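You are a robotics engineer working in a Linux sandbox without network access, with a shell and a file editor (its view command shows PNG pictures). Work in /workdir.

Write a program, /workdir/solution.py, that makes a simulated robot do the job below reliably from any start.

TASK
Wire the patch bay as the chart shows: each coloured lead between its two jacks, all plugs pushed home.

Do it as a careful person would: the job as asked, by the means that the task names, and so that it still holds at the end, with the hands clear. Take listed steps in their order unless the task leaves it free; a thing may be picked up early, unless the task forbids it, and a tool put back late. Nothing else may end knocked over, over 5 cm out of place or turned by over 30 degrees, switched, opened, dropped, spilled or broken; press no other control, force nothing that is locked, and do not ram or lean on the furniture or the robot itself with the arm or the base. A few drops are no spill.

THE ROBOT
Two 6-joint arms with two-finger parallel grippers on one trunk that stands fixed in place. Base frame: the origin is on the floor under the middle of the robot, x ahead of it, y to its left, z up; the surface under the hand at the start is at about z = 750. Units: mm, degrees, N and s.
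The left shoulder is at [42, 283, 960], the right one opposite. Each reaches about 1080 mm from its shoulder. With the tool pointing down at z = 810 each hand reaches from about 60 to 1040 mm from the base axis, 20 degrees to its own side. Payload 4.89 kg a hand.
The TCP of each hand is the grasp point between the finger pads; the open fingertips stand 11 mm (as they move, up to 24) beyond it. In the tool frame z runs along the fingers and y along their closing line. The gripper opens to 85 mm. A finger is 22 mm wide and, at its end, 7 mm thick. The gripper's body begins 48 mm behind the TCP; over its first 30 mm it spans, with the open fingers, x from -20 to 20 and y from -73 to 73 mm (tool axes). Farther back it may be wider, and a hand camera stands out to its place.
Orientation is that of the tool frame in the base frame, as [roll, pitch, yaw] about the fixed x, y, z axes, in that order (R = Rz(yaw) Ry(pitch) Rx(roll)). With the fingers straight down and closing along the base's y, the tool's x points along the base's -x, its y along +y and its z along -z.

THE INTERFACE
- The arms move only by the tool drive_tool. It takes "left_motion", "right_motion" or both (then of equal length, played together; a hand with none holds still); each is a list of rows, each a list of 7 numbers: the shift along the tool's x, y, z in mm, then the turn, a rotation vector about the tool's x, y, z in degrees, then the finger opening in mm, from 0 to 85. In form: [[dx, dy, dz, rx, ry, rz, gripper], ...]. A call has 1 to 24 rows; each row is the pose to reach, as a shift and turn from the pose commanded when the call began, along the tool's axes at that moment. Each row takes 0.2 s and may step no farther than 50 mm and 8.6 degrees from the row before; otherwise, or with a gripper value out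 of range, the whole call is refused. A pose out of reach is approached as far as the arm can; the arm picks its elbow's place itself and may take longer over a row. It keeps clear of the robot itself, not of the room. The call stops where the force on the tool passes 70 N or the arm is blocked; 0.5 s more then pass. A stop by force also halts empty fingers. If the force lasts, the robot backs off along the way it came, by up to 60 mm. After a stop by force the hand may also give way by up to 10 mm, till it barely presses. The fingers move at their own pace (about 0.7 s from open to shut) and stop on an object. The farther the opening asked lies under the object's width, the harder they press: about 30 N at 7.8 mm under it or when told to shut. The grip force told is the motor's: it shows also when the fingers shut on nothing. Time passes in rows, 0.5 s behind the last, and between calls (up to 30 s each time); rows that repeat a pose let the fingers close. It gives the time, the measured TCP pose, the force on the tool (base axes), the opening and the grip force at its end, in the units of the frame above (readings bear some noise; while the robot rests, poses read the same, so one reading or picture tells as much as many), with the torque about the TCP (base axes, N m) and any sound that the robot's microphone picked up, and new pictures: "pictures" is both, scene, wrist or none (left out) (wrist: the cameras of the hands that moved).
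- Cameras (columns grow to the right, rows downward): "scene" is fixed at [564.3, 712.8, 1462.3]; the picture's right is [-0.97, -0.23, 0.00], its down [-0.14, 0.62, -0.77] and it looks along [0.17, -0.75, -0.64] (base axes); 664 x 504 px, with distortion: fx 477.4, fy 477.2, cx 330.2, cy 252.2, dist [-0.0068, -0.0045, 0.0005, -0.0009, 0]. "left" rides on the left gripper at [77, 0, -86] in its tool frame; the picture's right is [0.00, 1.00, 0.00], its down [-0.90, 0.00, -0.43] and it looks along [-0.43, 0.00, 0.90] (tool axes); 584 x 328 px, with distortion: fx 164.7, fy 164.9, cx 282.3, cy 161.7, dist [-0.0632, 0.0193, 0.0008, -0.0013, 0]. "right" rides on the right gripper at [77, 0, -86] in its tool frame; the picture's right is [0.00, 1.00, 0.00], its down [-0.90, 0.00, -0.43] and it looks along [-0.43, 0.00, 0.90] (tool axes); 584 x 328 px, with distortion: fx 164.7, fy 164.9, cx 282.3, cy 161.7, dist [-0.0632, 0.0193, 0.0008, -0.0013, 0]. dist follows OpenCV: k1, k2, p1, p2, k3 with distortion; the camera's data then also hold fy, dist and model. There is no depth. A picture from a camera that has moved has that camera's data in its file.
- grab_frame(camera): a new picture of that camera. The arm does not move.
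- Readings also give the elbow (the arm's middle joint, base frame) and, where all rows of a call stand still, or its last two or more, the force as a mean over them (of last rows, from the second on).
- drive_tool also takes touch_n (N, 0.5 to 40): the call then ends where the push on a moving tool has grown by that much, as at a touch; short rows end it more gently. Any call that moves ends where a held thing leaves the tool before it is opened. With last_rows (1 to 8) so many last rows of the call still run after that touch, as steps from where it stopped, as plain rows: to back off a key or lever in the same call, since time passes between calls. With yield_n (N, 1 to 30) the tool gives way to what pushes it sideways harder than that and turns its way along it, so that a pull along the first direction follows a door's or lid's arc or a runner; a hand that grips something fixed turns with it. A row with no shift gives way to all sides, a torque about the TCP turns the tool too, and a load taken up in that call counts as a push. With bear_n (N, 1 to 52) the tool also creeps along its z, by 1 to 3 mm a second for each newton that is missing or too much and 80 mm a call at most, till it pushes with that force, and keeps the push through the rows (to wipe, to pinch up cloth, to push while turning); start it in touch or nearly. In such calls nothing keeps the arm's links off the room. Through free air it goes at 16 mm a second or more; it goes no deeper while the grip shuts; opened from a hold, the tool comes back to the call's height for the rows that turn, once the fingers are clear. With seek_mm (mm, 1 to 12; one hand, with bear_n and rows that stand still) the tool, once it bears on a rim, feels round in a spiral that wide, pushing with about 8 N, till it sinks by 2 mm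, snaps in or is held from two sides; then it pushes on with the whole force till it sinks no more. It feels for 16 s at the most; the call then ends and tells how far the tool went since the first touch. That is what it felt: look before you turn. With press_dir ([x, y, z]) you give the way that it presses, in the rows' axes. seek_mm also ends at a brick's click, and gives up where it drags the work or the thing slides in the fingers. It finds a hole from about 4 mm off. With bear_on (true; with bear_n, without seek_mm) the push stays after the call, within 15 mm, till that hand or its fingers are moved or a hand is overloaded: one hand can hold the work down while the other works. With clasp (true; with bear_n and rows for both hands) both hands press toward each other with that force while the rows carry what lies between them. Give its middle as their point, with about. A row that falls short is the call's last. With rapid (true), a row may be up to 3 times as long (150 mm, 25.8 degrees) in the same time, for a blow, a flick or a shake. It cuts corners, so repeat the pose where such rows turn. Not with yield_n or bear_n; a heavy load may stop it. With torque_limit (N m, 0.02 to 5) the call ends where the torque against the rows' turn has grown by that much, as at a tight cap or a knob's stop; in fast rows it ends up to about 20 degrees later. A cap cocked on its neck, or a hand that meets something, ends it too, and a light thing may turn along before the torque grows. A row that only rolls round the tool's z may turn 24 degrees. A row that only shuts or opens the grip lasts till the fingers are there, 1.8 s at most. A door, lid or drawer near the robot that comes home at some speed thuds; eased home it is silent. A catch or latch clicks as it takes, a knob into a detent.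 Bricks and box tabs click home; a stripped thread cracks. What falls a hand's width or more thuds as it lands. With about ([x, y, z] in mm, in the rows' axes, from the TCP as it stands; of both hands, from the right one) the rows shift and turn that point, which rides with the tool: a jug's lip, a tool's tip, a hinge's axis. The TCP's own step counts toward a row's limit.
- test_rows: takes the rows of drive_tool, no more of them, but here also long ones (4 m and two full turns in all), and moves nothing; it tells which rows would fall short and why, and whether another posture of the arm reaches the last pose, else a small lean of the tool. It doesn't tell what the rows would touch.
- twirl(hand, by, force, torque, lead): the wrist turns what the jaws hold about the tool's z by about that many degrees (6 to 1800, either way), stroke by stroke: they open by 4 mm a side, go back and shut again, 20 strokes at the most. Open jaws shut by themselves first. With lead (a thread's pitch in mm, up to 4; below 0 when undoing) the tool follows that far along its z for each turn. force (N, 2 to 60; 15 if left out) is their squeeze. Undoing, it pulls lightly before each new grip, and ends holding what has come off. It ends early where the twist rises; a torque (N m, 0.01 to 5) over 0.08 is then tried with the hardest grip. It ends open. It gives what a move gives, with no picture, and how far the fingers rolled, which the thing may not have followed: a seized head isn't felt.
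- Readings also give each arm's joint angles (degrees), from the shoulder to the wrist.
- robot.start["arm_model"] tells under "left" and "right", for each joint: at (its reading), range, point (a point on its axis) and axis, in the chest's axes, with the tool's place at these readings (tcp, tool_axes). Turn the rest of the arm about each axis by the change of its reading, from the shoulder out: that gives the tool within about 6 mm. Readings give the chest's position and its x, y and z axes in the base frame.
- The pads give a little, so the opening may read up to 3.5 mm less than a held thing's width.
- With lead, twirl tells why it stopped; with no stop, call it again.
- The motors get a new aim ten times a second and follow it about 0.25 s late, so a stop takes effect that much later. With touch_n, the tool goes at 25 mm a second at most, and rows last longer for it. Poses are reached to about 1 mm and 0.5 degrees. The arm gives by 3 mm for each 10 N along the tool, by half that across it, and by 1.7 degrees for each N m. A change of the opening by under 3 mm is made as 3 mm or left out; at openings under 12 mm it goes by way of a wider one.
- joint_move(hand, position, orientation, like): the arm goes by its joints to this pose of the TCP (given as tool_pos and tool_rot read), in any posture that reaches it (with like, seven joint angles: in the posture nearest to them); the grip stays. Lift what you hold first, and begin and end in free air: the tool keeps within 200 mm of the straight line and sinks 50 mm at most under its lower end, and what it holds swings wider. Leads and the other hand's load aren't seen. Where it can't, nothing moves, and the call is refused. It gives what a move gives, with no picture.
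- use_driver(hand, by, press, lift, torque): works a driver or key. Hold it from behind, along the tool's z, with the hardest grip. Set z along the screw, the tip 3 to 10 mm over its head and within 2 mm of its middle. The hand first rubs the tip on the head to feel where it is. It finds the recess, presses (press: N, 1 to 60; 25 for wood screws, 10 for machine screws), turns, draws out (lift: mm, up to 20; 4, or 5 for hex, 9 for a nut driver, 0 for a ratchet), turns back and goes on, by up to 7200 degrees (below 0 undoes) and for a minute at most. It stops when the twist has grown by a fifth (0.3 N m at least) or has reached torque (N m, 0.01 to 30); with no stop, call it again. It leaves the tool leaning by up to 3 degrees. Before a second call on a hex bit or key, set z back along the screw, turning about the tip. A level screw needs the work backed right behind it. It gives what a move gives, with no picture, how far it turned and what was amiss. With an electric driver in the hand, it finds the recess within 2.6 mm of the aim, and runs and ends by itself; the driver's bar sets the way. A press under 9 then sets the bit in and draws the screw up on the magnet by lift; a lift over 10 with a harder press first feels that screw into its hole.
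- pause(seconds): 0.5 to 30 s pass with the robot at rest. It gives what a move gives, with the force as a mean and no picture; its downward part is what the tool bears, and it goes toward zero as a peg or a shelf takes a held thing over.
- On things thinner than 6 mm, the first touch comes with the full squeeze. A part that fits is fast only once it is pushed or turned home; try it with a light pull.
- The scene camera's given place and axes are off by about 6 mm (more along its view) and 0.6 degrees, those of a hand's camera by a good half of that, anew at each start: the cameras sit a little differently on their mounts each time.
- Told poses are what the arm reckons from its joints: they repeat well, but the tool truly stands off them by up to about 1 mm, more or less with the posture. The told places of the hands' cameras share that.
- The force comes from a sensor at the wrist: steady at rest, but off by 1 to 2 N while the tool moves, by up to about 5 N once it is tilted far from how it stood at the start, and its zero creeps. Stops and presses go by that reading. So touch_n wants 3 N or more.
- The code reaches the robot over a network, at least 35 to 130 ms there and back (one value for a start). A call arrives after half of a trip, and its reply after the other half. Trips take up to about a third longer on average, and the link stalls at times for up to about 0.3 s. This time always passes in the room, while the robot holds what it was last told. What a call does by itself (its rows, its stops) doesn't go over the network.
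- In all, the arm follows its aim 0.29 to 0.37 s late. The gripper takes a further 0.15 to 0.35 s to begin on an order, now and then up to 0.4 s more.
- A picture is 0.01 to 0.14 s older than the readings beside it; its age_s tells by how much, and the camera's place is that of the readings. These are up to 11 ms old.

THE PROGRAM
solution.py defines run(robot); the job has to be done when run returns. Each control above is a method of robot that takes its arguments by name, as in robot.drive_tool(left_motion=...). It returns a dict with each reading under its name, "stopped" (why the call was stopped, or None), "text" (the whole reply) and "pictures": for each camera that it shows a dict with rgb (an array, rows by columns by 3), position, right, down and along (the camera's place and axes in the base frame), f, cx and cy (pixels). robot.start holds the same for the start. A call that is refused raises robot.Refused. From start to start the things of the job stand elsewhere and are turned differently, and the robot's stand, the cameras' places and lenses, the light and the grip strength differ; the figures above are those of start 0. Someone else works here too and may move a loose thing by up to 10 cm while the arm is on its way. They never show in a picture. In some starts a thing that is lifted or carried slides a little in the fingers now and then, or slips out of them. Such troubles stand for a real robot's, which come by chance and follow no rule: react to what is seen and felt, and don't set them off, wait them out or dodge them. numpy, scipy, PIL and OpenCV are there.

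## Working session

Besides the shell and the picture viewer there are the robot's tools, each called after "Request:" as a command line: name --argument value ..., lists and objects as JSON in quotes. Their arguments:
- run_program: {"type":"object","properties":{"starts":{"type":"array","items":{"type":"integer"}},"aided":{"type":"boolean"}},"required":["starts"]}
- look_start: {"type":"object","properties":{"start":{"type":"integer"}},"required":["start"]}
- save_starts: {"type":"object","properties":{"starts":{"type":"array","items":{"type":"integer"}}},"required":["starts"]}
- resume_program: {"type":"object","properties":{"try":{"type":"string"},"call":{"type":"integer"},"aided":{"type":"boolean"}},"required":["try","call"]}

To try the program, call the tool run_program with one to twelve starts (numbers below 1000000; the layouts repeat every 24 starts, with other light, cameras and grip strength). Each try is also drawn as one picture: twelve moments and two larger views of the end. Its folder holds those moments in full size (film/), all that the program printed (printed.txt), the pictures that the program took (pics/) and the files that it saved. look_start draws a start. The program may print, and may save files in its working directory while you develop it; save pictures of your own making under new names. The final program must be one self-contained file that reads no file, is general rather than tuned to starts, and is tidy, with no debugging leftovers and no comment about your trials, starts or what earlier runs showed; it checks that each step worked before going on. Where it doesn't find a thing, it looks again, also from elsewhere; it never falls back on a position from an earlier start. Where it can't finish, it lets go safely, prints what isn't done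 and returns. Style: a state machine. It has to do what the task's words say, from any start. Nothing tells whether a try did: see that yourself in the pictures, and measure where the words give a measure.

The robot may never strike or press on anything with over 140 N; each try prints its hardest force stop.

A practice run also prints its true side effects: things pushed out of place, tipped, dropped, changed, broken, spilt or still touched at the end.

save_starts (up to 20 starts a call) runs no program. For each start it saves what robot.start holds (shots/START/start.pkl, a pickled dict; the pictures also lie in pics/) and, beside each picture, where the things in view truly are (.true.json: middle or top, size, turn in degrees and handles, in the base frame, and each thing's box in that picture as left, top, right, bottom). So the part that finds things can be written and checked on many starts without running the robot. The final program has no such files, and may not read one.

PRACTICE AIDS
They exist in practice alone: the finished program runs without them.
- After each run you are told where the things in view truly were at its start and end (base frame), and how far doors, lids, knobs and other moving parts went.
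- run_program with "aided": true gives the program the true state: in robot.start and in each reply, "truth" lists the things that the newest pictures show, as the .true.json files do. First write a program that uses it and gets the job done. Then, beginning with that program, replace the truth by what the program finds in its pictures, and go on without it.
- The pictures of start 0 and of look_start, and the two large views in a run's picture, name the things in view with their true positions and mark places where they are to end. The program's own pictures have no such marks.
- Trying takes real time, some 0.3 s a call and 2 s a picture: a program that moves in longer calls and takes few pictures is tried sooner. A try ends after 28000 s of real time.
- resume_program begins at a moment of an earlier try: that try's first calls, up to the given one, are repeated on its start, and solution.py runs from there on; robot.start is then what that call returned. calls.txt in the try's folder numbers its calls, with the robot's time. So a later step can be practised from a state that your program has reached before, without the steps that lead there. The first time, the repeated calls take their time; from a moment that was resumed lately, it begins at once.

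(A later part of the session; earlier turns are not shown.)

```bash
cd /workdir && cat parts/a_base.py parts/b_hand.py parts/c_view.py
```

```text
"""Wire the patch bay as its chart shows."""
import collections
import contextlib
import copy
import dataclasses
import functools
import itertools

import cv2
import numpy as np
from scipy import ndimage, optimize, sparse
from scipy.sparse import csgraph
from scipy.spatial import ConvexHull, cKDTree
from scipy.spatial.transform import Rotation

# ---------------------------------------------------------------- parts (mm)

UP = np.array([0.0, 0.0, 1.0])
TABLE_Z = 750.0
BAY_HEIGHT, BAY_HALF = 52.0, np.array([178.0, 68.0])
COLUMNS, PITCH, ROW_GAP = 8, 40.0, 64.0
OUT, IN = 0, 1
JACKS = list(itertools.product((OUT, IN), range(COLUMNS)))
BARREL_R, BARREL_HALF, SHAFT, CONE = 7.0, 16.0, 30.0, 12.0
TIP = BARREL_HALF + SHAFT
CORD_R, CORD_LENGTH = 2.5, 248.0
LEG, LEG_GAP, ARCH_HEIGHT = 146.0, 40.0, 170.0
PANEL_Z = TABLE_Z + BAY_HEIGHT
CHART_WIDTH, CHART_LENGTH, CHART_LEAN = 420.0, 300.0, 30.0
CHART_PITCH, CHART_ROWS = 43.8, (221.0, 152.0)
CAMERA_AT = np.array([77.0, 0.0, -86.0])
CAMERA_TILT = 25.4
FAR = 99.0


class Setback(Exception):
    """A step did not work; the lead is looked at afresh."""


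class Snag(Setback):
    """A cord holds the hand back."""


# ------------------------------------------------------------------ geometry

def unit(v):
    v = np.asarray(v, float)
    return v / np.maximum(np.linalg.norm(v, axis=-1, keepdims=True), 1e-12)


def dot(a, b):
    return np.sum(a * b, axis=-1)


def flat(v):
    return np.asarray(v, float) * [1.0, 1.0, 0.0]


def heading(degrees):
    a = np.radians(degrees)
    return np.stack([np.cos(a), np.sin(a), np.zeros_like(a)], -1)


def bearing(v):
    return np.degrees(np.arctan2(v[..., 1], v[..., 0]))


def wrap(degrees, low=-180.0):
    return (degrees - low) % 360.0 + low


def angle_between(a, b):
    return np.degrees(np.arccos(np.clip(dot(unit(a), unit(b)), -1.0, 1.0)))


def spin(vector_degrees):
    return Rotation.from_rotvec(vector_degrees, degrees=True).as_matrix()


def spin_of(matrix):
    return Rotation.from_matrix(matrix).as_rotvec(degrees=True)


def swing(a, b):
    """The least rotation that turns one direction into another."""
    return spin(unit(np.cross(a, b)) * angle_between(a, b)[..., None])


def frame(z, x):
    """Axes (as columns) with the given z and an x as near as possible to the given one."""
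    z, x = np.broadcast_arrays(unit(z), np.asarray(x, float))
    x = unit(x - z * dot(x, z)[..., None])
    return np.stack([x, np.cross(z, x), z], -1)


def segment_distance(points, a, b):
    d = b - a
    t = np.clip(dot(points - a, d) / np.maximum(dot(d, d), 1e-9), 0.0, 1.0)
    return np.linalg.norm(points - a - t[..., None] * d, axis=-1)


def turned(R, vectors):
    return np.einsum("...ij,...j->...i", R, vectors)


def ramp(v, low, high):
    return np.clip((v - low) / (high - low), 0.0, 1.0)


class Box:
    def __init__(self, centre, axes, half):
        self.centre, self.axes, self.half = np.asarray(centre, float), axes, np.asarray(half, float)

    def distance(self, points):
        q = np.abs((points - self.centre) @ self.axes) - self.half
        beyond = np.maximum(q, 0.0)
        deepest = np.maximum(np.maximum(q[..., 0], q[..., 1]), q[..., 2])
        return np.sqrt(np.einsum("...i,...i->...", beyond, beyond)) + np.minimum(deepest, 0.0)

    def rim(self, spacing):
        """Points round the edge of the face that the box's third axis points to."""
        corners = self.half * np.array([[-1, -1, 1], [1, -1, 1], [1, 1, 1], [-1, 1, 1], [-1, -1, 1]])
        sides = [np.linspace(a, b, int(np.linalg.norm(b - a) / spacing), endpoint=False)
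                 for a, b in zip(corners, corners[1:])]
        return self.centre + np.concatenate(sides) @ self.axes.T


# ---------------------------------------------------------------- kinematics

class Kinematics:
    """Closed-form kinematics of one arm with its elbow up, from the robot's own arm model."""

    def __init__(self, start, hand):
        model = start["arm_model"][hand]
        chest = np.array(start["chest axes"], float).T
        origin = np.array(start["chest position"], float)
        self.used = [i for i, axis in enumerate(model["axis"]) if np.linalg.norm(axis) > 0.5]
        self.at = np.array(model["at"], float)[self.used]
        self.limits = np.array(model["range"], float)[self.used]
        point = np.array(model["point"], float)[self.used] @ chest.T + origin
        axis = unit(np.array(model["axis"], float)[self.used] @ chest.T)
        tcp = chest @ model["tcp"] + origin
        tool = chest @ np.array(model["tool_axes"], float).T
        self.base = point[0]
        pitch = unit(flat(axis[1]))
        ahead = np.cross(pitch, UP)
        self.upper = np.hypot((point[2] - point[1]) @ ahead, point[2][2] - point[1][2])
        self.fore = np.hypot((point[3] - point[2]) @ ahead, point[3][2] - point[2][2])
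        self.hand_length = abs((tcp - point[4]) @ tool[:, 2])
        wrist = tcp - self.hand_length * tool[:, 2]
        self.offset = (wrist - self.base) @ pitch
        self.wrist_link = np.linalg.norm(wrist - point[4])
        self.link_sign = np.sign(np.cross(tool[:, 2], pitch) @ (wrist - point[4]))
        self.signs = np.sign([axis[0] @ UP, axis[1] @ pitch, axis[2] @ pitch, axis[3] @ pitch,
                              axis[4] @ np.cross(pitch, tool[:, 2]), axis[5] @ tool[:, 2]])
        self.zero = self._angles(tcp, tool)[0]

    def _angles(self, p, R):
        """Geometric joint angles, spare reach and the places of elbow, both wrist knuckles and wrist."""
        z = R[..., 2]
        wrist = p - self.hand_length * z
        w = wrist - self.base
        span = np.maximum(np.hypot(w[..., 0], w[..., 1]), abs(self.offset) + 1.0)
        swing = bearing(w) - np.degrees(np.arcsin(self.offset / span))
        ahead = heading(swing)
        pitch = np.cross(UP, ahead)
        link = unit(np.cross(z, pitch)) * self.link_sign
        knuckle = wrist - self.wrist_link * link
        r, h = dot(knuckle - self.base, ahead), knuckle[..., 2] - self.base[2]
        d = np.hypot(r, h)
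        bend = np.arccos(np.clip((d * d - self.upper ** 2 - self.fore ** 2)
                                 / (2 * self.upper * self.fore), -1.0, 1.0))
        lift = np.arctan2(r, h) - np.arctan2(self.fore * np.sin(bend), self.upper + self.fore * np.cos(bend))
        nod = np.arctan2(dot(link, ahead), link[..., 2]) - lift - bend
        roll = np.degrees(np.arctan2(dot(R[..., 0], np.cross(z, link)), dot(R[..., 0], link)))
        angles = np.stack([swing, np.degrees(lift), np.degrees(bend), np.degrees(nod),
                           angle_between(z, pitch), roll], -1)
        elbow = self.base + self.upper * (np.sin(lift)[..., None] * ahead + np.cos(lift)[..., None] * UP)
        joints = np.stack([elbow, knuckle - self.offset * pitch, knuckle, wrist], -2)
        return angles, self.upper + self.fore - d, joints

    def solve(self, p, R):
        """Joint readings, the room left to the nearest limit (below 0: out of reach) and joint places."""
        angles, spare, joints = self._angles(np.asarray(p, float), R)
        q = wrap(self.at + self.signs * (angles - self.zero), self.limits.mean(1) - 180.0)
        room = np.minimum(q - self.limits[:, 0], self.limits[:, 1] - q).min(-1) - 2.0
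        upright = np.minimum(angles[..., 4], 180.0 - angles[..., 4]) - 18.0
        return q, np.minimum(np.minimum(room, upright), spare - 6.0), joints

    def pose(self, q):
        """TCP and tool axes at the given joint readings."""
        swing, lift, bend, nod, side, roll = np.moveaxis(self.zero + self.signs * (q - self.at), -1, 0)
        ahead = heading(swing)
        pitch = np.cross(UP, ahead)

        def leaning(degrees):
            a = np.radians(degrees)[..., None]
            return np.sin(a) * ahead + np.cos(a) * UP

        s, r = np.radians(side)[..., None], np.radians(roll)[..., None]
        link = leaning(lift + bend + nod)
        z = np.cos(s) * pitch + np.sin(s) * np.cross(pitch, link) * self.link_sign
        p = (self.base + self.upper * leaning(lift) + self.fore * leaning(lift + bend) + self.offset * pitch
             + self.wrist_link * link + self.hand_length * z)
        return p, frame(z, np.cos(r) * link + np.sin(r) * np.cross(z, link))


# ---------------------------------------------------------- shape of the hand

def fingertip_reach(opening):
    """How far the fingertips stand beyond the TCP."""
    return np.sqrt(57.5 ** 2 - (opening / 2 - 5.7) ** 2) - 33.2


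def hand_parts(opening):
    """Convex parts of the hand in tool axes, each as eight corners."""
    h, tip = opening / 2, fingertip_reach(opening)
    crank = np.radians(-7.0 + 52.0 * (1 - opening / 85))
    knee = np.array([30.6 + 31.5 * np.cos(crank), -83.5 + 31.5 * np.sin(crank)])

    def slab(x_low, y_low, z_low, x_high, y_high, z_high):
        return np.array([[sx * x, y, z] for x, ys, z in ((x_low, y_low, z_low), (x_high, y_high, z_high))
                         for sx in (-1, 1) for y in ys])

    finger = [slab(11, (h, h + 8), tip, 11, (h, h + 11), tip - 32),
              slab(11, (h, h + 11), tip - 32, 13.5, (h, h + 31), tip - 47),
              slab(19.5, (h + 1, h + 15), tip - 38, 19.5, (6, 20), -80),
              slab(13.5, (h + 18, h + 32), tip - 47, 12, (knee[0] - 8, knee[0] + 7), knee[1]),
              slab(14, (20, knee[0] + 7), knee[1], 14, (20, 40), -92)]
    palm = [slab(20, (-38, 38), -64, 34, (-38, 38), -82), slab(34, (-38, 38), -82, 38, (-38, 38), -142)]
    return finger + [part * [1, -1, 1] for part in finger] + palm


def camera_body():
    """The hand camera's housing and its stalk, in tool axes."""
    axes = spin([0.0, -CAMERA_TILT, 0.0])
    housing = [CAMERA_AT + axes @ [x, y, z] for z in (3, -28) for x in (-22, 22) for y in (-22, 22)]
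    stalk = [[x + dx, y, z] for x, z in ((80, -112), (36, -135)) for dx in (-10, 10) for y in (-10, 10)]
    return [np.array(housing), np.array(stalk, float)]


class HandShape:
    """Distances to the hand in tool axes. The gap between the fingers counts as part of it."""
    LOW, HIGH, STEP, NEAR = np.array([-80.0, -104.0, -190.0]), np.array([150.0, 104.0, 64.0]), 2.0, 36.0

    def __init__(self, opening):
        gap = [[x, y, z] for x in (-11, 11) for y in (-opening / 2, opening / 2) for z in (fingertip_reach(opening), -64)]
        self.gap = Box([0.0, 0.0, -22.0], np.eye(3), [14.0, opening / 2 + 3.0, 44.0])
        parts = hand_parts(opening) + camera_body()
        self.corners = np.unique(np.concatenate(parts).round(1), axis=0)
        self.field = np.full(self._cell(self.HIGH) + 1, FAR, np.float32)
        for part in parts + [np.array(gap, float)]:
            low = np.maximum(self._cell(part.min(0) - self.NEAR), 1)
            high = np.minimum(self._cell(part.max(0) + self.NEAR), np.array(self.field.shape) - 1)
            x, y, z = (self.LOW[k] + self.STEP * np.arange(low[k], high[k], dtype=np.float32) for k in range(3))
            planes = np.unique(ConvexHull(part).equations.round(4), axis=0)
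            faces = functools.reduce(np.maximum, (a * x[:, None, None] + b * y[:, None] + c * z + d for a, b, c, d in planes))
            beyond = [np.maximum(np.maximum(part[:, k].min() - v, v - part[:, k].max()), 0.0) for k, v in enumerate((x, y, z))]
            bounds = np.sqrt(beyond[0][:, None, None] ** 2 + beyond[1][:, None] ** 2 + beyond[2] ** 2)
            block = self.field[low[0]:high[0], low[1]:high[1], low[2]:high[2]]
            np.minimum(block, np.where(bounds > 0, np.maximum(faces, bounds), faces), out=block)

    def _cell(self, points):
        return np.rint((points - self.LOW) / self.STEP).astype(np.int32)

    def between_fingers(self, points):
        return np.all(np.abs(points - self.gap.centre) < self.gap.half, axis=-1)

    def distance(self, points):
        cell = np.clip(self._cell(points), 0, np.array(self.field.shape, np.int32) - 1)
        return self.field[cell[..., 0], cell[..., 1], cell[..., 2]]


hand_shape = functools.lru_cache(maxsize=None)(HandShape)


def arm_links(base, joints, p, R):
    """The arm's links as (one end, other end, radius, number of balls that fill it)."""
    elbow, outer, inner, wrist = np.moveaxis(joints, -2, 0)
    side, z = unit(inner - outer), R[..., 2]
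    return [(base + 138 * side, elbow + 138 * side, 60.0, 5), (elbow, elbow + 160 * side, 62.0, 3),
            (elbow - 15 * side, outer - 20 * side, 50.0, 8), (outer - 30 * side, inner, 48.0, 4),
            (inner + 30 * unit(inner - wrist), wrist, 48.0, 4), (wrist - 30 * z, p - 150 * z, 45.0, 4)]


def link_balls(links):
    centres = [a + (b - a) * t for a, b, _, count in links for t in np.linspace(0, 1, count)]
    return np.stack(centres, -2), np.concatenate([[radius] * count for _, _, radius, count in links])

# ------------------------------------------------------------------- pictures

MAT_TINT = np.array([0.905, 1.0, 0.81])
HUES = {"red": (3, 9), "orange": (25, 8), "yellow": (47, 10), "green": (135, 22),
        "blue": (218, 20), "purple": (278, 25)}
COLOURS = list(HUES) + ["white"]
CAMERA_AXES = spin([0.0, -CAMERA_TILT, 0.0]) @ np.array([[0, -1.0, 0], [1, 0, 0], [0, 0, 1]])


def mat_pixels(hsv):
    return (hsv[..., 0] > 60) & (hsv[..., 0] < 170) & (hsv[..., 1] > 0.08) & (hsv[..., 1] < 0.4) & (hsv[..., 2] > 0.14)


class Camera:
    """What is learnt of one camera: its colour cast and how it truly sits on its mount."""

    def __init__(self, name, picture):
        self.name = name
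        self.mount = np.zeros(6)
        self.gain, self.mat_level, self.mat_share = np.ones(3, np.float32), 0.45, 0.0
        self.balance(picture["rgb"])

    def balance(self, rgb):
        smooth = cv2.blur(rgb.astype(np.float32) / 255, (7, 7))
        mat = mat_pixels(cv2.cvtColor(smooth, cv2.COLOR_RGB2HSV))
        if mat.mean() > 0.05:
            tint = np.median(smooth[mat] / smooth[mat][:, 1:2], axis=0)
            self.mat_level = float(np.median(smooth[mat][:, 1]))
            if mat.mean() > 0.6 * self.mat_share:
                self.gain, self.mat_share = (MAT_TINT / tint).astype(np.float32), max(mat.mean(), self.mat_share)


class View:
    """One picture, with its geometry and the colours found in it."""

    def __init__(self, camera, picture, opening=None):
        self.camera = camera
        camera.balance(picture["rgb"])
        self.rgb = picture["rgb"].astype(np.float32) / 255 * camera.gain
        self.mat_level = camera.mat_level
        self.grey = self.rgb.mean(-1)
        self.hsv = cv2.cvtColor(cv2.GaussianBlur(self.rgb, (0, 0), 0.6), cv2.COLOR_RGB2HSV)
        self.told_place = np.array(picture["position"], float)
        self.told_axes = frame(picture["along"], picture["right"])
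        self.focal = np.array([picture["f"], picture.get("fy", picture["f"])], float)
        self.centre = np.array([picture["cx"], picture["cy"]], float)
        self.dist = np.array(picture.get("dist", np.zeros(5)), float)
        self.masks, self.layers = {}, {}
        self.on_chart = self.on_bay = np.zeros(self.grey.shape, np.float32)
        self.clear = np.ones(self.grey.shape, np.float32)
        if opening is not None:
            self._blank_fingers(opening)

    def _blank_fingers(self, opening):
        axes, place = CAMERA_AXES @ spin(self.camera.mount[3:]), CAMERA_AT + CAMERA_AXES @ self.camera.mount[:3]
        blocked = np.zeros(self.grey.shape, np.uint8)
        for part in hand_parts(opening):
            local = (part - place) @ axes
            local[:, 2] = np.maximum(local[:, 2], 12.0)
            corners = local[:, :2] / local[:, 2:]
            corners = np.where(np.linalg.norm(corners, axis=1, keepdims=True) < 2, self._pixels(local),
                               self.centre + 0.95 * self.focal * corners)
            cv2.fillConvexPoly(blocked, cv2.convexHull(corners.round().astype(np.int32)), 1)
        dark = cv2.dilate((self.hsv[..., 2] < 0.22).astype(np.uint8), np.ones((3, 3), np.uint8))
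        blocked = cv2.erode(blocked, np.ones((5, 5), np.uint8)) | cv2.dilate(blocked, np.ones((9, 9), np.uint8)) & dark
        self.clear[blocked > 0] = 0.0

    def pose(self, mount=None):
        mount = self.camera.mount if mount is None else mount
        return self.told_place + self.told_axes @ mount[:3], self.told_axes @ spin(mount[3:])

    def _pixels(self, local):
        xy = np.clip(local[..., :2] / np.maximum(local[..., 2:], 1e-3), -2.6, 2.6)
        x, y = xy[..., 0], xy[..., 1]
        k1, k2, p1, p2, k3 = self.dist
        r = x * x + y * y
        scale = np.maximum(1 + r * (k1 + r * (k2 + r * k3)), 0.8)
        bent = np.stack([x * scale + 2 * p1 * x * y + p2 * (r + 2 * x * x),
                         y * scale + p1 * (r + 2 * y * y) + 2 * p2 * x * y], -1)
        return np.where(local[..., 2:] > 1.0, bent * self.focal + self.centre, -1e4)

    def project(self, points, mount=None):
        place, axes = self.pose(mount)
        return self._pixels((np.asarray(points, float) - place) @ axes)

    def cover(self, points, border=2):
        """The pixels that a convex body with these points on it covers."""
        place, axes = self.pose()
        local = (points - place) @ axes
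        local = local[np.linalg.norm(local[:, :2], axis=1) < 2.6 * local[:, 2]]
        covered = np.zeros(self.grey.shape, np.uint8)
        if len(local) > 2:
            cv2.fillConvexPoly(covered, cv2.convexHull(self._pixels(local).round().astype(np.int32)), 1)
        return cv2.dilate(covered, np.ones((2 * border + 1,) * 2, np.uint8)).astype(np.float32)

    def sample(self, points, *images):
        """The images' values where the points show; 0 outside the picture."""
        uv = self.project(points).astype(np.float32)
        shape, count = uv.shape[:-1], uv[..., 0].size
        uv = np.pad(uv.reshape(-1, 2), ((0, -count % 256), (0, 0))).reshape(-1, 256, 2)
        values = [cv2.remap(image, uv, None, cv2.INTER_LINEAR).reshape((-1,) + image.shape[2:])[:count]
                  .reshape(shape + image.shape[2:]) for image in images]
        return values[0] if len(values) == 1 else values

    def mask(self, colour):
        """How well each pixel fits a lead's colour, from 0 to 1."""
        if colour not in self.masks:
            hue, saturation, value = np.moveaxis(self.hsv, -1, 0)
            if colour == "shaded white":
                red, green, blue = np.moveaxis(cv2.GaussianBlur(self.rgb, (0, 0), 0.8) + 0.002, -1, 0)
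                fit = (ramp(np.abs(red / green - 1.03), 0.1, 0.05) * ramp(np.abs(blue / red - 0.89), 0.11, 0.06)
                       * ramp(green / self.mat_level, 0.35, 0.55))
                fit = np.maximum(fit, self.mask("white"))
            elif colour == "white":
                red, green, blue = np.moveaxis(cv2.GaussianBlur(self.rgb, (0, 0), 0.6), -1, 0)
                level = np.minimum(np.minimum(red, green), blue) / self.mat_level
                above = cv2.morphologyEx(level, cv2.MORPH_TOPHAT, cv2.getStructuringElement(cv2.MORPH_ELLIPSE, (29, 29)))
                greenness = 1 - (red + blue) / np.maximum(2 * green, 0.02)
                fit = ramp(above, 0.15, 0.55) * ramp(saturation, 0.32, 0.22) * ramp(greenness, 0.125, 0.085)
            else:
                middle, width = HUES[colour]
                chroma = saturation * value / (value + 0.03)
                fit = ramp(np.abs(wrap(hue - middle)), 1.5 * width, width) * ramp(value, 0.05, 0.11)
                fit = fit * (ramp(chroma, 0.26, 0.46) if colour == "green" else ramp(chroma, 0.16, 0.46))
            self.masks[colour] = fit.astype(np.float32)
        return self.masks[colour]

    def layer(self, colour, low=False):
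        """A colour's mask and where it can be trusted; `low` is for things on the table, which the bay may hide."""
        if (colour, low) not in self.layers:
            others = np.max([self.mask(other) for other in HUES if other != colour], axis=0)
            solid = cv2.erode(others, np.ones((3, 3), np.uint8))
            known = self.clear * (1 - self.on_chart) * (1 - low * self.on_bay) * ramp(solid, 0.9, 0.6)
            own = self.mask("shaded white" if colour == "white" and not low else colour)
            self.layers[colour, low] = np.dstack([cv2.GaussianBlur(own, (0, 0), 0.7), known]).astype(np.float32)
        return self.layers[colour, low]

    def shades(self):
        """Brightness and tint, scaled so that a step of 1 is a clear edge; then how white a pixel is, and whether it shows."""
        red, green, blue = np.moveaxis(np.log(cv2.GaussianBlur(self.rgb, (0, 0), 0.6) + 0.03), -1, 0)
        tints = cv2.GaussianBlur(np.dstack([red - blue, red + blue - 2 * green]), (0, 0), 0.8)
        white = (ramp(np.abs(tints[..., 0] - 0.06), 0.26, 0.14) * ramp(np.abs(tints[..., 1] + 0.04), 0.22, 0.12)
                 * ramp(self.grey / self.mat_level, 0.35, 0.6))
        return np.dstack([3.0 * green, 6.0 * tints, white * self.clear]).astype(np.float32)


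def plane_grid(centre, axes, half, step):
    """Points on a plane; the first index runs along axes[:, 0], the second along axes[:, 1]."""
    a, b = (np.arange(-round(h / step), round(h / step) + 1) * step for h in half)
    return centre + a[:, None, None] * axes[:, 0] + b[None, :, None] * axes[:, 1]
```

```bash
cd /workdir && cat parts/d_room.py parts/f_arm.py
```

```text
# ------------------------------------------------------------- table and bay

class Table:
    """The green top. Its axes point away from the robot and to the left; a wall runs along its right edge."""

    def __init__(self, views):
        step = 5.0
        grid = plane_grid(np.array([600.0, 0.0, TABLE_Z]), np.eye(3), (1100, 1400), step)
        green = np.zeros(grid.shape[:2], bool)
        for view in views:
            hsv = cv2.cvtColor(cv2.blur(view.rgb, (3, 3)), cv2.COLOR_RGB2HSV)
            mat = mat_pixels(hsv) & (hsv[..., 1] > 0.13) & (np.abs(hsv[..., 0] - 95) < 25)
            place = view.pose()[0]
            steep = np.linalg.norm(flat(grid - place), axis=-1) < 2.2 * (place[2] - TABLE_Z)
            green |= ndimage.binary_opening((view.sample(grid, mat * view.clear) > 0.5) & steep, np.ones((5, 5)))
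        labels, count = ndimage.label(ndimage.binary_closing(green, np.ones((9, 9))))
        if count == 0:
            raise Setback("the table is not in view")
        points = grid[labels == 1 + np.argmax(np.bincount(labels.ravel())[1:])]

        def extent(yaw):
            local = points @ frame(UP, heading(yaw))
            return np.percentile(local[:, :2], [0.3, 99.7], axis=0) + [[-4.0], [4.0]]

        def edge_sharpness(yaw):
            local = points @ frame(UP, heading(yaw))
            counts = [np.histogram(local[:, k], np.arange(-2000, 2000, 10.0))[0] for k in (0, 1)]
            return sum(np.sum(np.diff(ndimage.gaussian_filter1d(c.astype(float), 1.5)) ** 2) for c in counts)

        facing = bearing(points.mean(0))
        yaw = max(facing + np.arange(-44, 45, 0.5), key=edge_sharpness)
        self.axes = frame(UP, heading(yaw))
        (self.front, self.right), (self.back, self.left) = extent(yaw)

    def point(self, depth, side, height=0.0):
        return self.axes @ [depth, side, TABLE_Z + height]

    def block(self, depths, sides, heights):
        low, high = (self.point(*corner) for corner in zip(depths, sides, heights))
        return Box((low + high) / 2, self.axes, np.abs((high - low) @ self.axes) / 2)

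    def surroundings(self):
        """The top, the wall on the right with the board that hangs on it, and the things kept along the back."""
        far = 3000.0
        return [self.block((-far, far), (-far, far), (-far, 0.0)),
                self.block((-far, far), (-far, self.right + 12), (-far, far)),
                self.block((self.front - 345, self.front + 345), (-far, self.right + 70), (242.0, far)),
                self.block((self.front + 660, far), (-far, far), (-far, 280.0))]

    def margin(self, points):
        """Distance to the nearest edge, below 0 off the table."""
        depth, side, _ = np.moveaxis(points @ self.axes, -1, 0)
        return np.min([depth - self.front, self.back - depth, side - self.right, self.left - side], axis=0)


def ring_response(image, step):
    """Peaks at bright rings with a dark hole, in a top view with `step` mm a pixel."""
    n = int(12 / step)
    radius = np.hypot(*np.mgrid[-n:n + 1, -n:n + 1]) * step
    level = np.sqrt(np.maximum(image, 0.0))

    def zone(weight):
        return cv2.filter2D(level, -1, (weight / weight.sum()).astype(np.float32))

    hole = zone(ramp(radius, 3.5, 2.0))
    ring = ramp(np.abs(radius - 6.2), 2.4, 1.2)
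    around = zone(ramp(np.abs(radius - 11.0), 1.8, 0.8))
    y, x = np.mgrid[-n:n + 1, -n:n + 1]
    halves = [zone(ring * (side >= 0)) for side in (x, -x, y, -y)]
    return 0.5 * (np.min(halves, axis=0) + zone(ring)) - 0.6 * hole - 0.4 * around


class Bay:
    """The patch bay. Its axes run along the rows to the right, from the IN row to the OUT row, and up."""

    def __init__(self, centre, yaw):
        self.centre, self.yaw = np.array(centre, float), float(yaw)

    @property
    def axes(self):
        return frame(UP, heading(self.yaw))

    def jack(self, jack):
        row, column = jack
        return self.centre + self.axes @ [(column - (COLUMNS - 1) / 2) * PITCH, (0.5 - row) * ROW_GAP, 0.0]

    def jacks(self):
        return np.array([self.jack(j) for j in JACKS])

    def box(self):
        return Box(self.centre - UP * BAY_HEIGHT / 2, self.axes, np.r_[BAY_HALF, BAY_HEIGHT / 2])

    def sunk(self, tips):
        """How deep these tips would be in the case, where there is no jack to take them."""
        off_jack = np.linalg.norm(flat(tips[..., None, :] - self.jacks()), axis=-1).min(-1)
        return np.maximum(-2.0 - self.box().distance(tips), 0.0) * ramp(off_jack, 4.0, 8.0)


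def match_pattern(layers, size, pattern, yaws, edge):
    """Slides a weighted pattern of (layer, cell offset, weight) over top views: (cell, yaw, strength)."""
    n = size - 2 * edge
    best = (None, 0.0, -np.inf)
    for yaw in yaws:
        total = np.zeros((n, n), np.float32)
        for layer, offset, weight in pattern(yaw):
            i, j = np.round(offset[:2]).astype(int) + edge
            total += weight * layers[layer][i:i + n, j:j + n]
        i, j = np.unravel_index(np.argmax(total), total.shape)
        if total[i, j] > best[2]:
            best = ((i + edge, j + edge), yaw, float(total[i, j]))
    return best


def search_bay(view, centre, half, yaws, seated, step=2.0):
    """Best match in one view of the open jacks and the plugs that are seated: (bay, strength)."""
    grid = plane_grid(flat(centre) + UP * PANEL_Z, np.eye(3), (half + 180, half + 180), step)
    grey, clear = view.sample(grid, view.grey, view.clear)
    layers = {None: np.clip(ring_response(grey, step), -0.02, 0.1) * (cv2.erode(clear, np.ones((9, 9))) > 0.9)}
    layers.update({colour: 0.05 * view.sample(grid + UP * BARREL_HALF, view.mask(colour)) for colour in seated.values()})

    def pattern(yaw):
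        return [(seated.get(jack), place / step, 1 / len(JACKS)) for jack, place in zip(JACKS, Bay(np.zeros(3), yaw).jacks())]

    layers = {key: cv2.GaussianBlur(layer, (0, 0), 0.8) for key, layer in layers.items()}
    cell, yaw, strength = match_pattern(layers, len(grid), pattern, yaws, int(180 / step))
    return Bay(grid[cell], yaw), strength


def sight_jacks(view, bay, reach=5.0, skip=()):
    """The open jacks that show clearly near their expected places: [(view, jack, pixel)]."""
    step, found = 0.5, []
    place = view.pose()[0]
    for jack in JACKS:
        way = bay.jack(jack) - place
        if jack in skip or angle_between(way, -UP) > 58 or np.linalg.norm(way) > 340:
            continue
        grid = plane_grid(bay.jack(jack), bay.axes, (reach + 12, reach + 12), step)
        grey, clear = view.sample(grid, view.grey, view.clear)
        response = ring_response(grey, step)[24:-24, 24:-24]
        i, j = np.unravel_index(np.argmax(response), response.shape)
        inside = 0 < i < len(response) - 1 and 0 < j < len(response) - 1
        if not inside or response[i, j] < 0.1 or clear[i + 4:i + 45, j + 4:j + 45].min() < 0.9:
            continue
        shift = [0.5 * (a - c) / (a - 2 * b + c - 1e-9) for a, b, c in (response[i - 1:i + 2, j], response[i, j - 1:j + 2])]
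        found.append((view, jack, view.project(grid[i + 24, j + 24] + step * bay.axes[:, :2] @ shift)))
    return found


def fit_bay(sightings, bay, camera=None):
    """The bay's pose that explains the sightings; with a camera given, that camera's mount is fitted too."""
    groups = [(view, list(group)) for view, group in itertools.groupby(sightings, key=lambda s: s[0])]
    slack = np.r_[0.8, 0.8, 0.8, 0.15, 0.15, 0.15]

    def misfit(x):
        trial = Bay(bay.centre + x[:3], bay.yaw + x[3])
        parts = [x[:4] / [30.0, 30.0, 0.2, 5.0], x[4:10] / np.r_[3.5, 3.5, 3.5, 0.4, 0.4, 0.4]]
        for k, (view, group) in enumerate(groups):
            own = x[10 + 6 * k:16 + 6 * k]
            mount = (x[4:10] if view.camera is camera else view.camera.mount) + own * slack
            error = view.project([trial.jack(jack) for _, jack, _ in group], mount) - [pixel for _, _, pixel in group]
            parts += [np.arcsinh(error.ravel() / 0.4), own * 2.0]
        return np.concatenate(parts)

    x = optimize.least_squares(misfit, np.zeros(10 + 6 * len(groups))).x
    if camera is not None:
        camera.mount = x[4:10]
    return Bay(bay.centre + flat(x[:3]), bay.yaw + x[3])


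# ---------------------------------------------------------------------- chart

class Chart:
    """The leaning chart. Its axes run to the right, up its face and out of it."""

    def __init__(self, foot, yaw):
        self.foot, self.yaw = np.array(foot, float), float(yaw)
        self.axes = frame(UP, heading(yaw)) @ spin([90.0 - CHART_LEAN, 0.0, 0.0])

    def spot(self, row, column):
        return self.foot + self.axes @ [(column - (COLUMNS - 1) / 2) * CHART_PITCH, CHART_ROWS[row], 0.0]

    def pattern(self):
        """The printed jacks count for a place, the paper between them against it."""
        spots = [(row, self.spot(row, column), 1 / len(JACKS)) for row, column in JACKS]
        return spots + [(row, self.spot(row, column - 0.5), -1 / len(JACKS))
                        for row in (OUT, IN) for column in range(COLUMNS + 1)]

    def box(self, border=0.0):
        """The board with the stand behind it."""
        return Box(self.foot + self.axes @ [0.0, CHART_LENGTH / 2, -100.0], self.axes,
                   np.array([CHART_WIDTH / 2, CHART_LENGTH / 2, 100.0]) + border)

    def read(self, view):
        """The wiring {colour: its two jacks}, or None if this view does not show it beyond doubt."""
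        patch = plane_grid(np.zeros(3), self.axes, (2.0, 2.0), 2.0).reshape(-1, 3)
        wiring = {}
        for row, column in JACKS:
            spot = self.spot(row, column) + patch
            beside = np.concatenate([self.spot(row, column + side) + patch for side in (-0.5, 0.5)])
            if view.sample(np.concatenate([spot, beside]), view.clear).min() < 0.9:
                return None
            fits = {colour: view.sample(spot, view.mask(colour)).mean() for colour in HUES}
            colour = max(fits, key=fits.get)
            if fits[colour] < 0.4:
                shade = view.sample(spot, view.grey).mean() / max(np.median(view.sample(beside, view.grey)), 0.01)
                colour = "white" if shade > 0.9 else None
            if colour:
                wiring.setdefault(colour, []).append((row, column))
        return wiring if wiring and all(len(jacks) == 2 for jacks in wiring.values()) else None


def ink(view):
    return cv2.GaussianBlur(np.max([view.mask(colour) for colour in HUES], axis=0), (0, 0), 1.6) * view.clear


def search_chart(view, centre, half, yaws, step=3.0):
    """Best match of the printed jack map in one view: (chart, strength)."""
    grid = plane_grid(flat(centre) + UP * TABLE_Z, np.eye(3), (half + 240, half + 240), step)
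    image = ink(view)
    layers = [view.sample(grid + UP * Chart(np.zeros(3), 0.0).spot(row, 0)[2], image) for row in (OUT, IN)]
    cell, yaw, strength = match_pattern(
        layers, len(grid), lambda yaw: [(row, spot / step, weight) for row, spot, weight in Chart(np.zeros(3), yaw).pattern()],
        yaws, int(240 / step))
    return Chart(grid[cell], yaw), strength


# ----------------------------------------------------------------------- arms

WIDE, OPEN, NARROW, SHUT = 85.0, 28.0, 20.0, 0.0
TUG_N = 4.0


def straight(p0, R0, p1, R1, step=20.0, turn_step=6.0):
    """Poses along a straight line, without the first."""
    turn = spin_of(R0.T @ R1)
    n = int(max(1, np.ceil(np.linalg.norm(p1 - p0) / step), np.ceil(np.linalg.norm(turn) / turn_step)))
    t = np.arange(1, n + 1)[:, None] / n
    return p0 + (p1 - p0) * t, R0 @ spin(turn * t)


class Arm:
    """One arm: its latest readings, its moves and its camera."""

    def __init__(self, robot, name):
        self.robot, self.name = robot, name
        self.kinematics = Kinematics(robot.start, name)
        self.camera = Camera(name, robot.start["pictures"][name])
        self.sounds = []
        self.read(robot.start)
        self.opening = min(WIDE, self.width)
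        self.parked, self.tether = False, None
        self.stand_by()

    def read(self, reply):
        self.p = np.array(reply[self.name + "_tool_pos"], float)
        self.R = Rotation.from_euler("xyz", reply[self.name + "_tool_rot"], degrees=True).as_matrix()
        self.force = np.array(reply[self.name + "_ft_force"], float)
        self.width = float(reply[self.name + "_gripper_width"])
        self.sounds += [line for line in reply.get("text", "").splitlines() if line.startswith("heard")]
        self.q, _, joints = self.kinematics.solve(self.p, self.R)
        self.links = arm_links(self.kinematics.base, joints, self.p, self.R)
        self.reply = reply  #D

    def stand_by(self):
        """Notes the room that the arm takes up here, where it waits whenever the other one works."""
        hand = [self.p, self.p - 80 * self.R[:, 2], self.p + self.R @ CAMERA_AT]
        self.waiting = cKDTree(np.concatenate([link_balls(self.links)[0], hand]))

    @property
    def span(self):
        """The opening of the hand's shape to reckon with."""
        return next(width for width in (14.0, NARROW, OPEN, WIDE) if width > min(self.width, WIDE) - 3.0)

    def heard(self, sound):
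        return any(sound in line for line in self.sounds)

    def drive(self, rows, **options):
        """Plays the rows; gives the reason if the arm was stopped."""
        try:
            reply = self.robot.drive_tool(**{self.name + "_motion": rows}, pictures="none", **options)
        except self.robot.Refused as refusal:
            raise Setback(f"a move was refused: {refusal}") from refusal
        self.parked = False
        before = len(self.sounds)  #D
        self.read(reply)
        if len(self.sounds) > before: note("    sound", self.sounds[before:])  #D
        return reply["stopped"]

    def row(self, shift, turn):
        """A row for a shift and a turn given in base axes."""
        return [*map(float, self.R.T @ shift), *map(float, self.R.T @ turn), float(self.opening)]

    def follow(self, places, axes, **options):
        """Goes through the poses; gives the reason if the arm was stopped."""
        poses = list(zip(places, axes))
        while poses:
            poses = list(zip(*straight(self.p, self.R, *poses[0], 45.0, 8.0))) + poses[1:]
            batch, poses = poses[:24], poses[24:]
            stopped = self.drive([self.row(p - self.p, spin_of(R @ self.R.T)) for p, R in batch], **options)
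            if stopped:
                return stopped
            if np.linalg.norm(self.p - batch[-1][0]) > 20:
                return "the arm fell short"
        return None

    def move(self, places, axes, **options):
        stopped = self.follow(places, axes, **options)
        if stopped:
            raise Setback(stopped)

    def line(self, p, R=None, step=15.0, **options):
        self.move(*straight(self.p, self.R, p, self.R if R is None else R, step), **options)

    def creep(self, places, axes, limit):
        """Goes slowly through the poses, and gives up where something resists with the given force."""
        poses = list(zip(places, axes))
        for _ in range(3):
            before = self.force
            stopped = self.follow(*zip(*poses), touch_n=limit)
            if not stopped:
                return
            note("    creep stop", stopped[:90], (self.force - before).round(1), self.p.round())  #D
            if "force" not in stopped:
                break
            nearest = np.argmin([np.linalg.norm(p - self.p) + 2 * np.linalg.norm(spin_of(R @ self.R.T)) for p, R in poses])
            poses = poses[nearest:]
        raise Setback(stopped)

    def draw_away(self, places, axes):
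        """Goes slowly through the poses. If a cord holds the hand back, it retraces its way till that is slack."""
        places, axes, reached = np.r_[[self.p], places], np.r_[[self.R], axes], 0
        for _ in range(4):
            stopped = self.follow(places[reached:], axes[reached:], touch_n=TUG_N)
            if not stopped:
                return
            gaps = np.linalg.norm(places - self.p, axis=1) + 2 * np.linalg.norm(spin_of(axes @ self.R.T), axis=1)
            pull, reached = self.force, np.argmin(gaps)
            back = slice(max(reached - 4, 0), reached + 1)
            self.move(places[back][::-1], axes[back][::-1])
            note("    tug", stopped[:120], pull.round(1), self.force.round(1), self.p.round(), reached)  #D
            if np.linalg.norm(pull - self.force) > 0.5 * TUG_N:
                break
            reached = back.start
        raise Snag("a cord holds the hand back")

    def settle(self, p, R):
        """Takes out what is left between the measured pose and the wanted one."""
        for _ in range(2):
            if np.linalg.norm(self.p - p) < 0.5 and np.linalg.norm(spin_of(self.R.T @ R)) < 0.5:
                return
            self.line(p, R)

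    def wait(self, seconds):
        self.read(self.robot.pause(seconds=seconds))

    def grip(self, opening):
        if opening != self.opening:
            self.opening = opening
            self.drive([self.row(np.zeros(3), np.zeros(3))] * 3)
```

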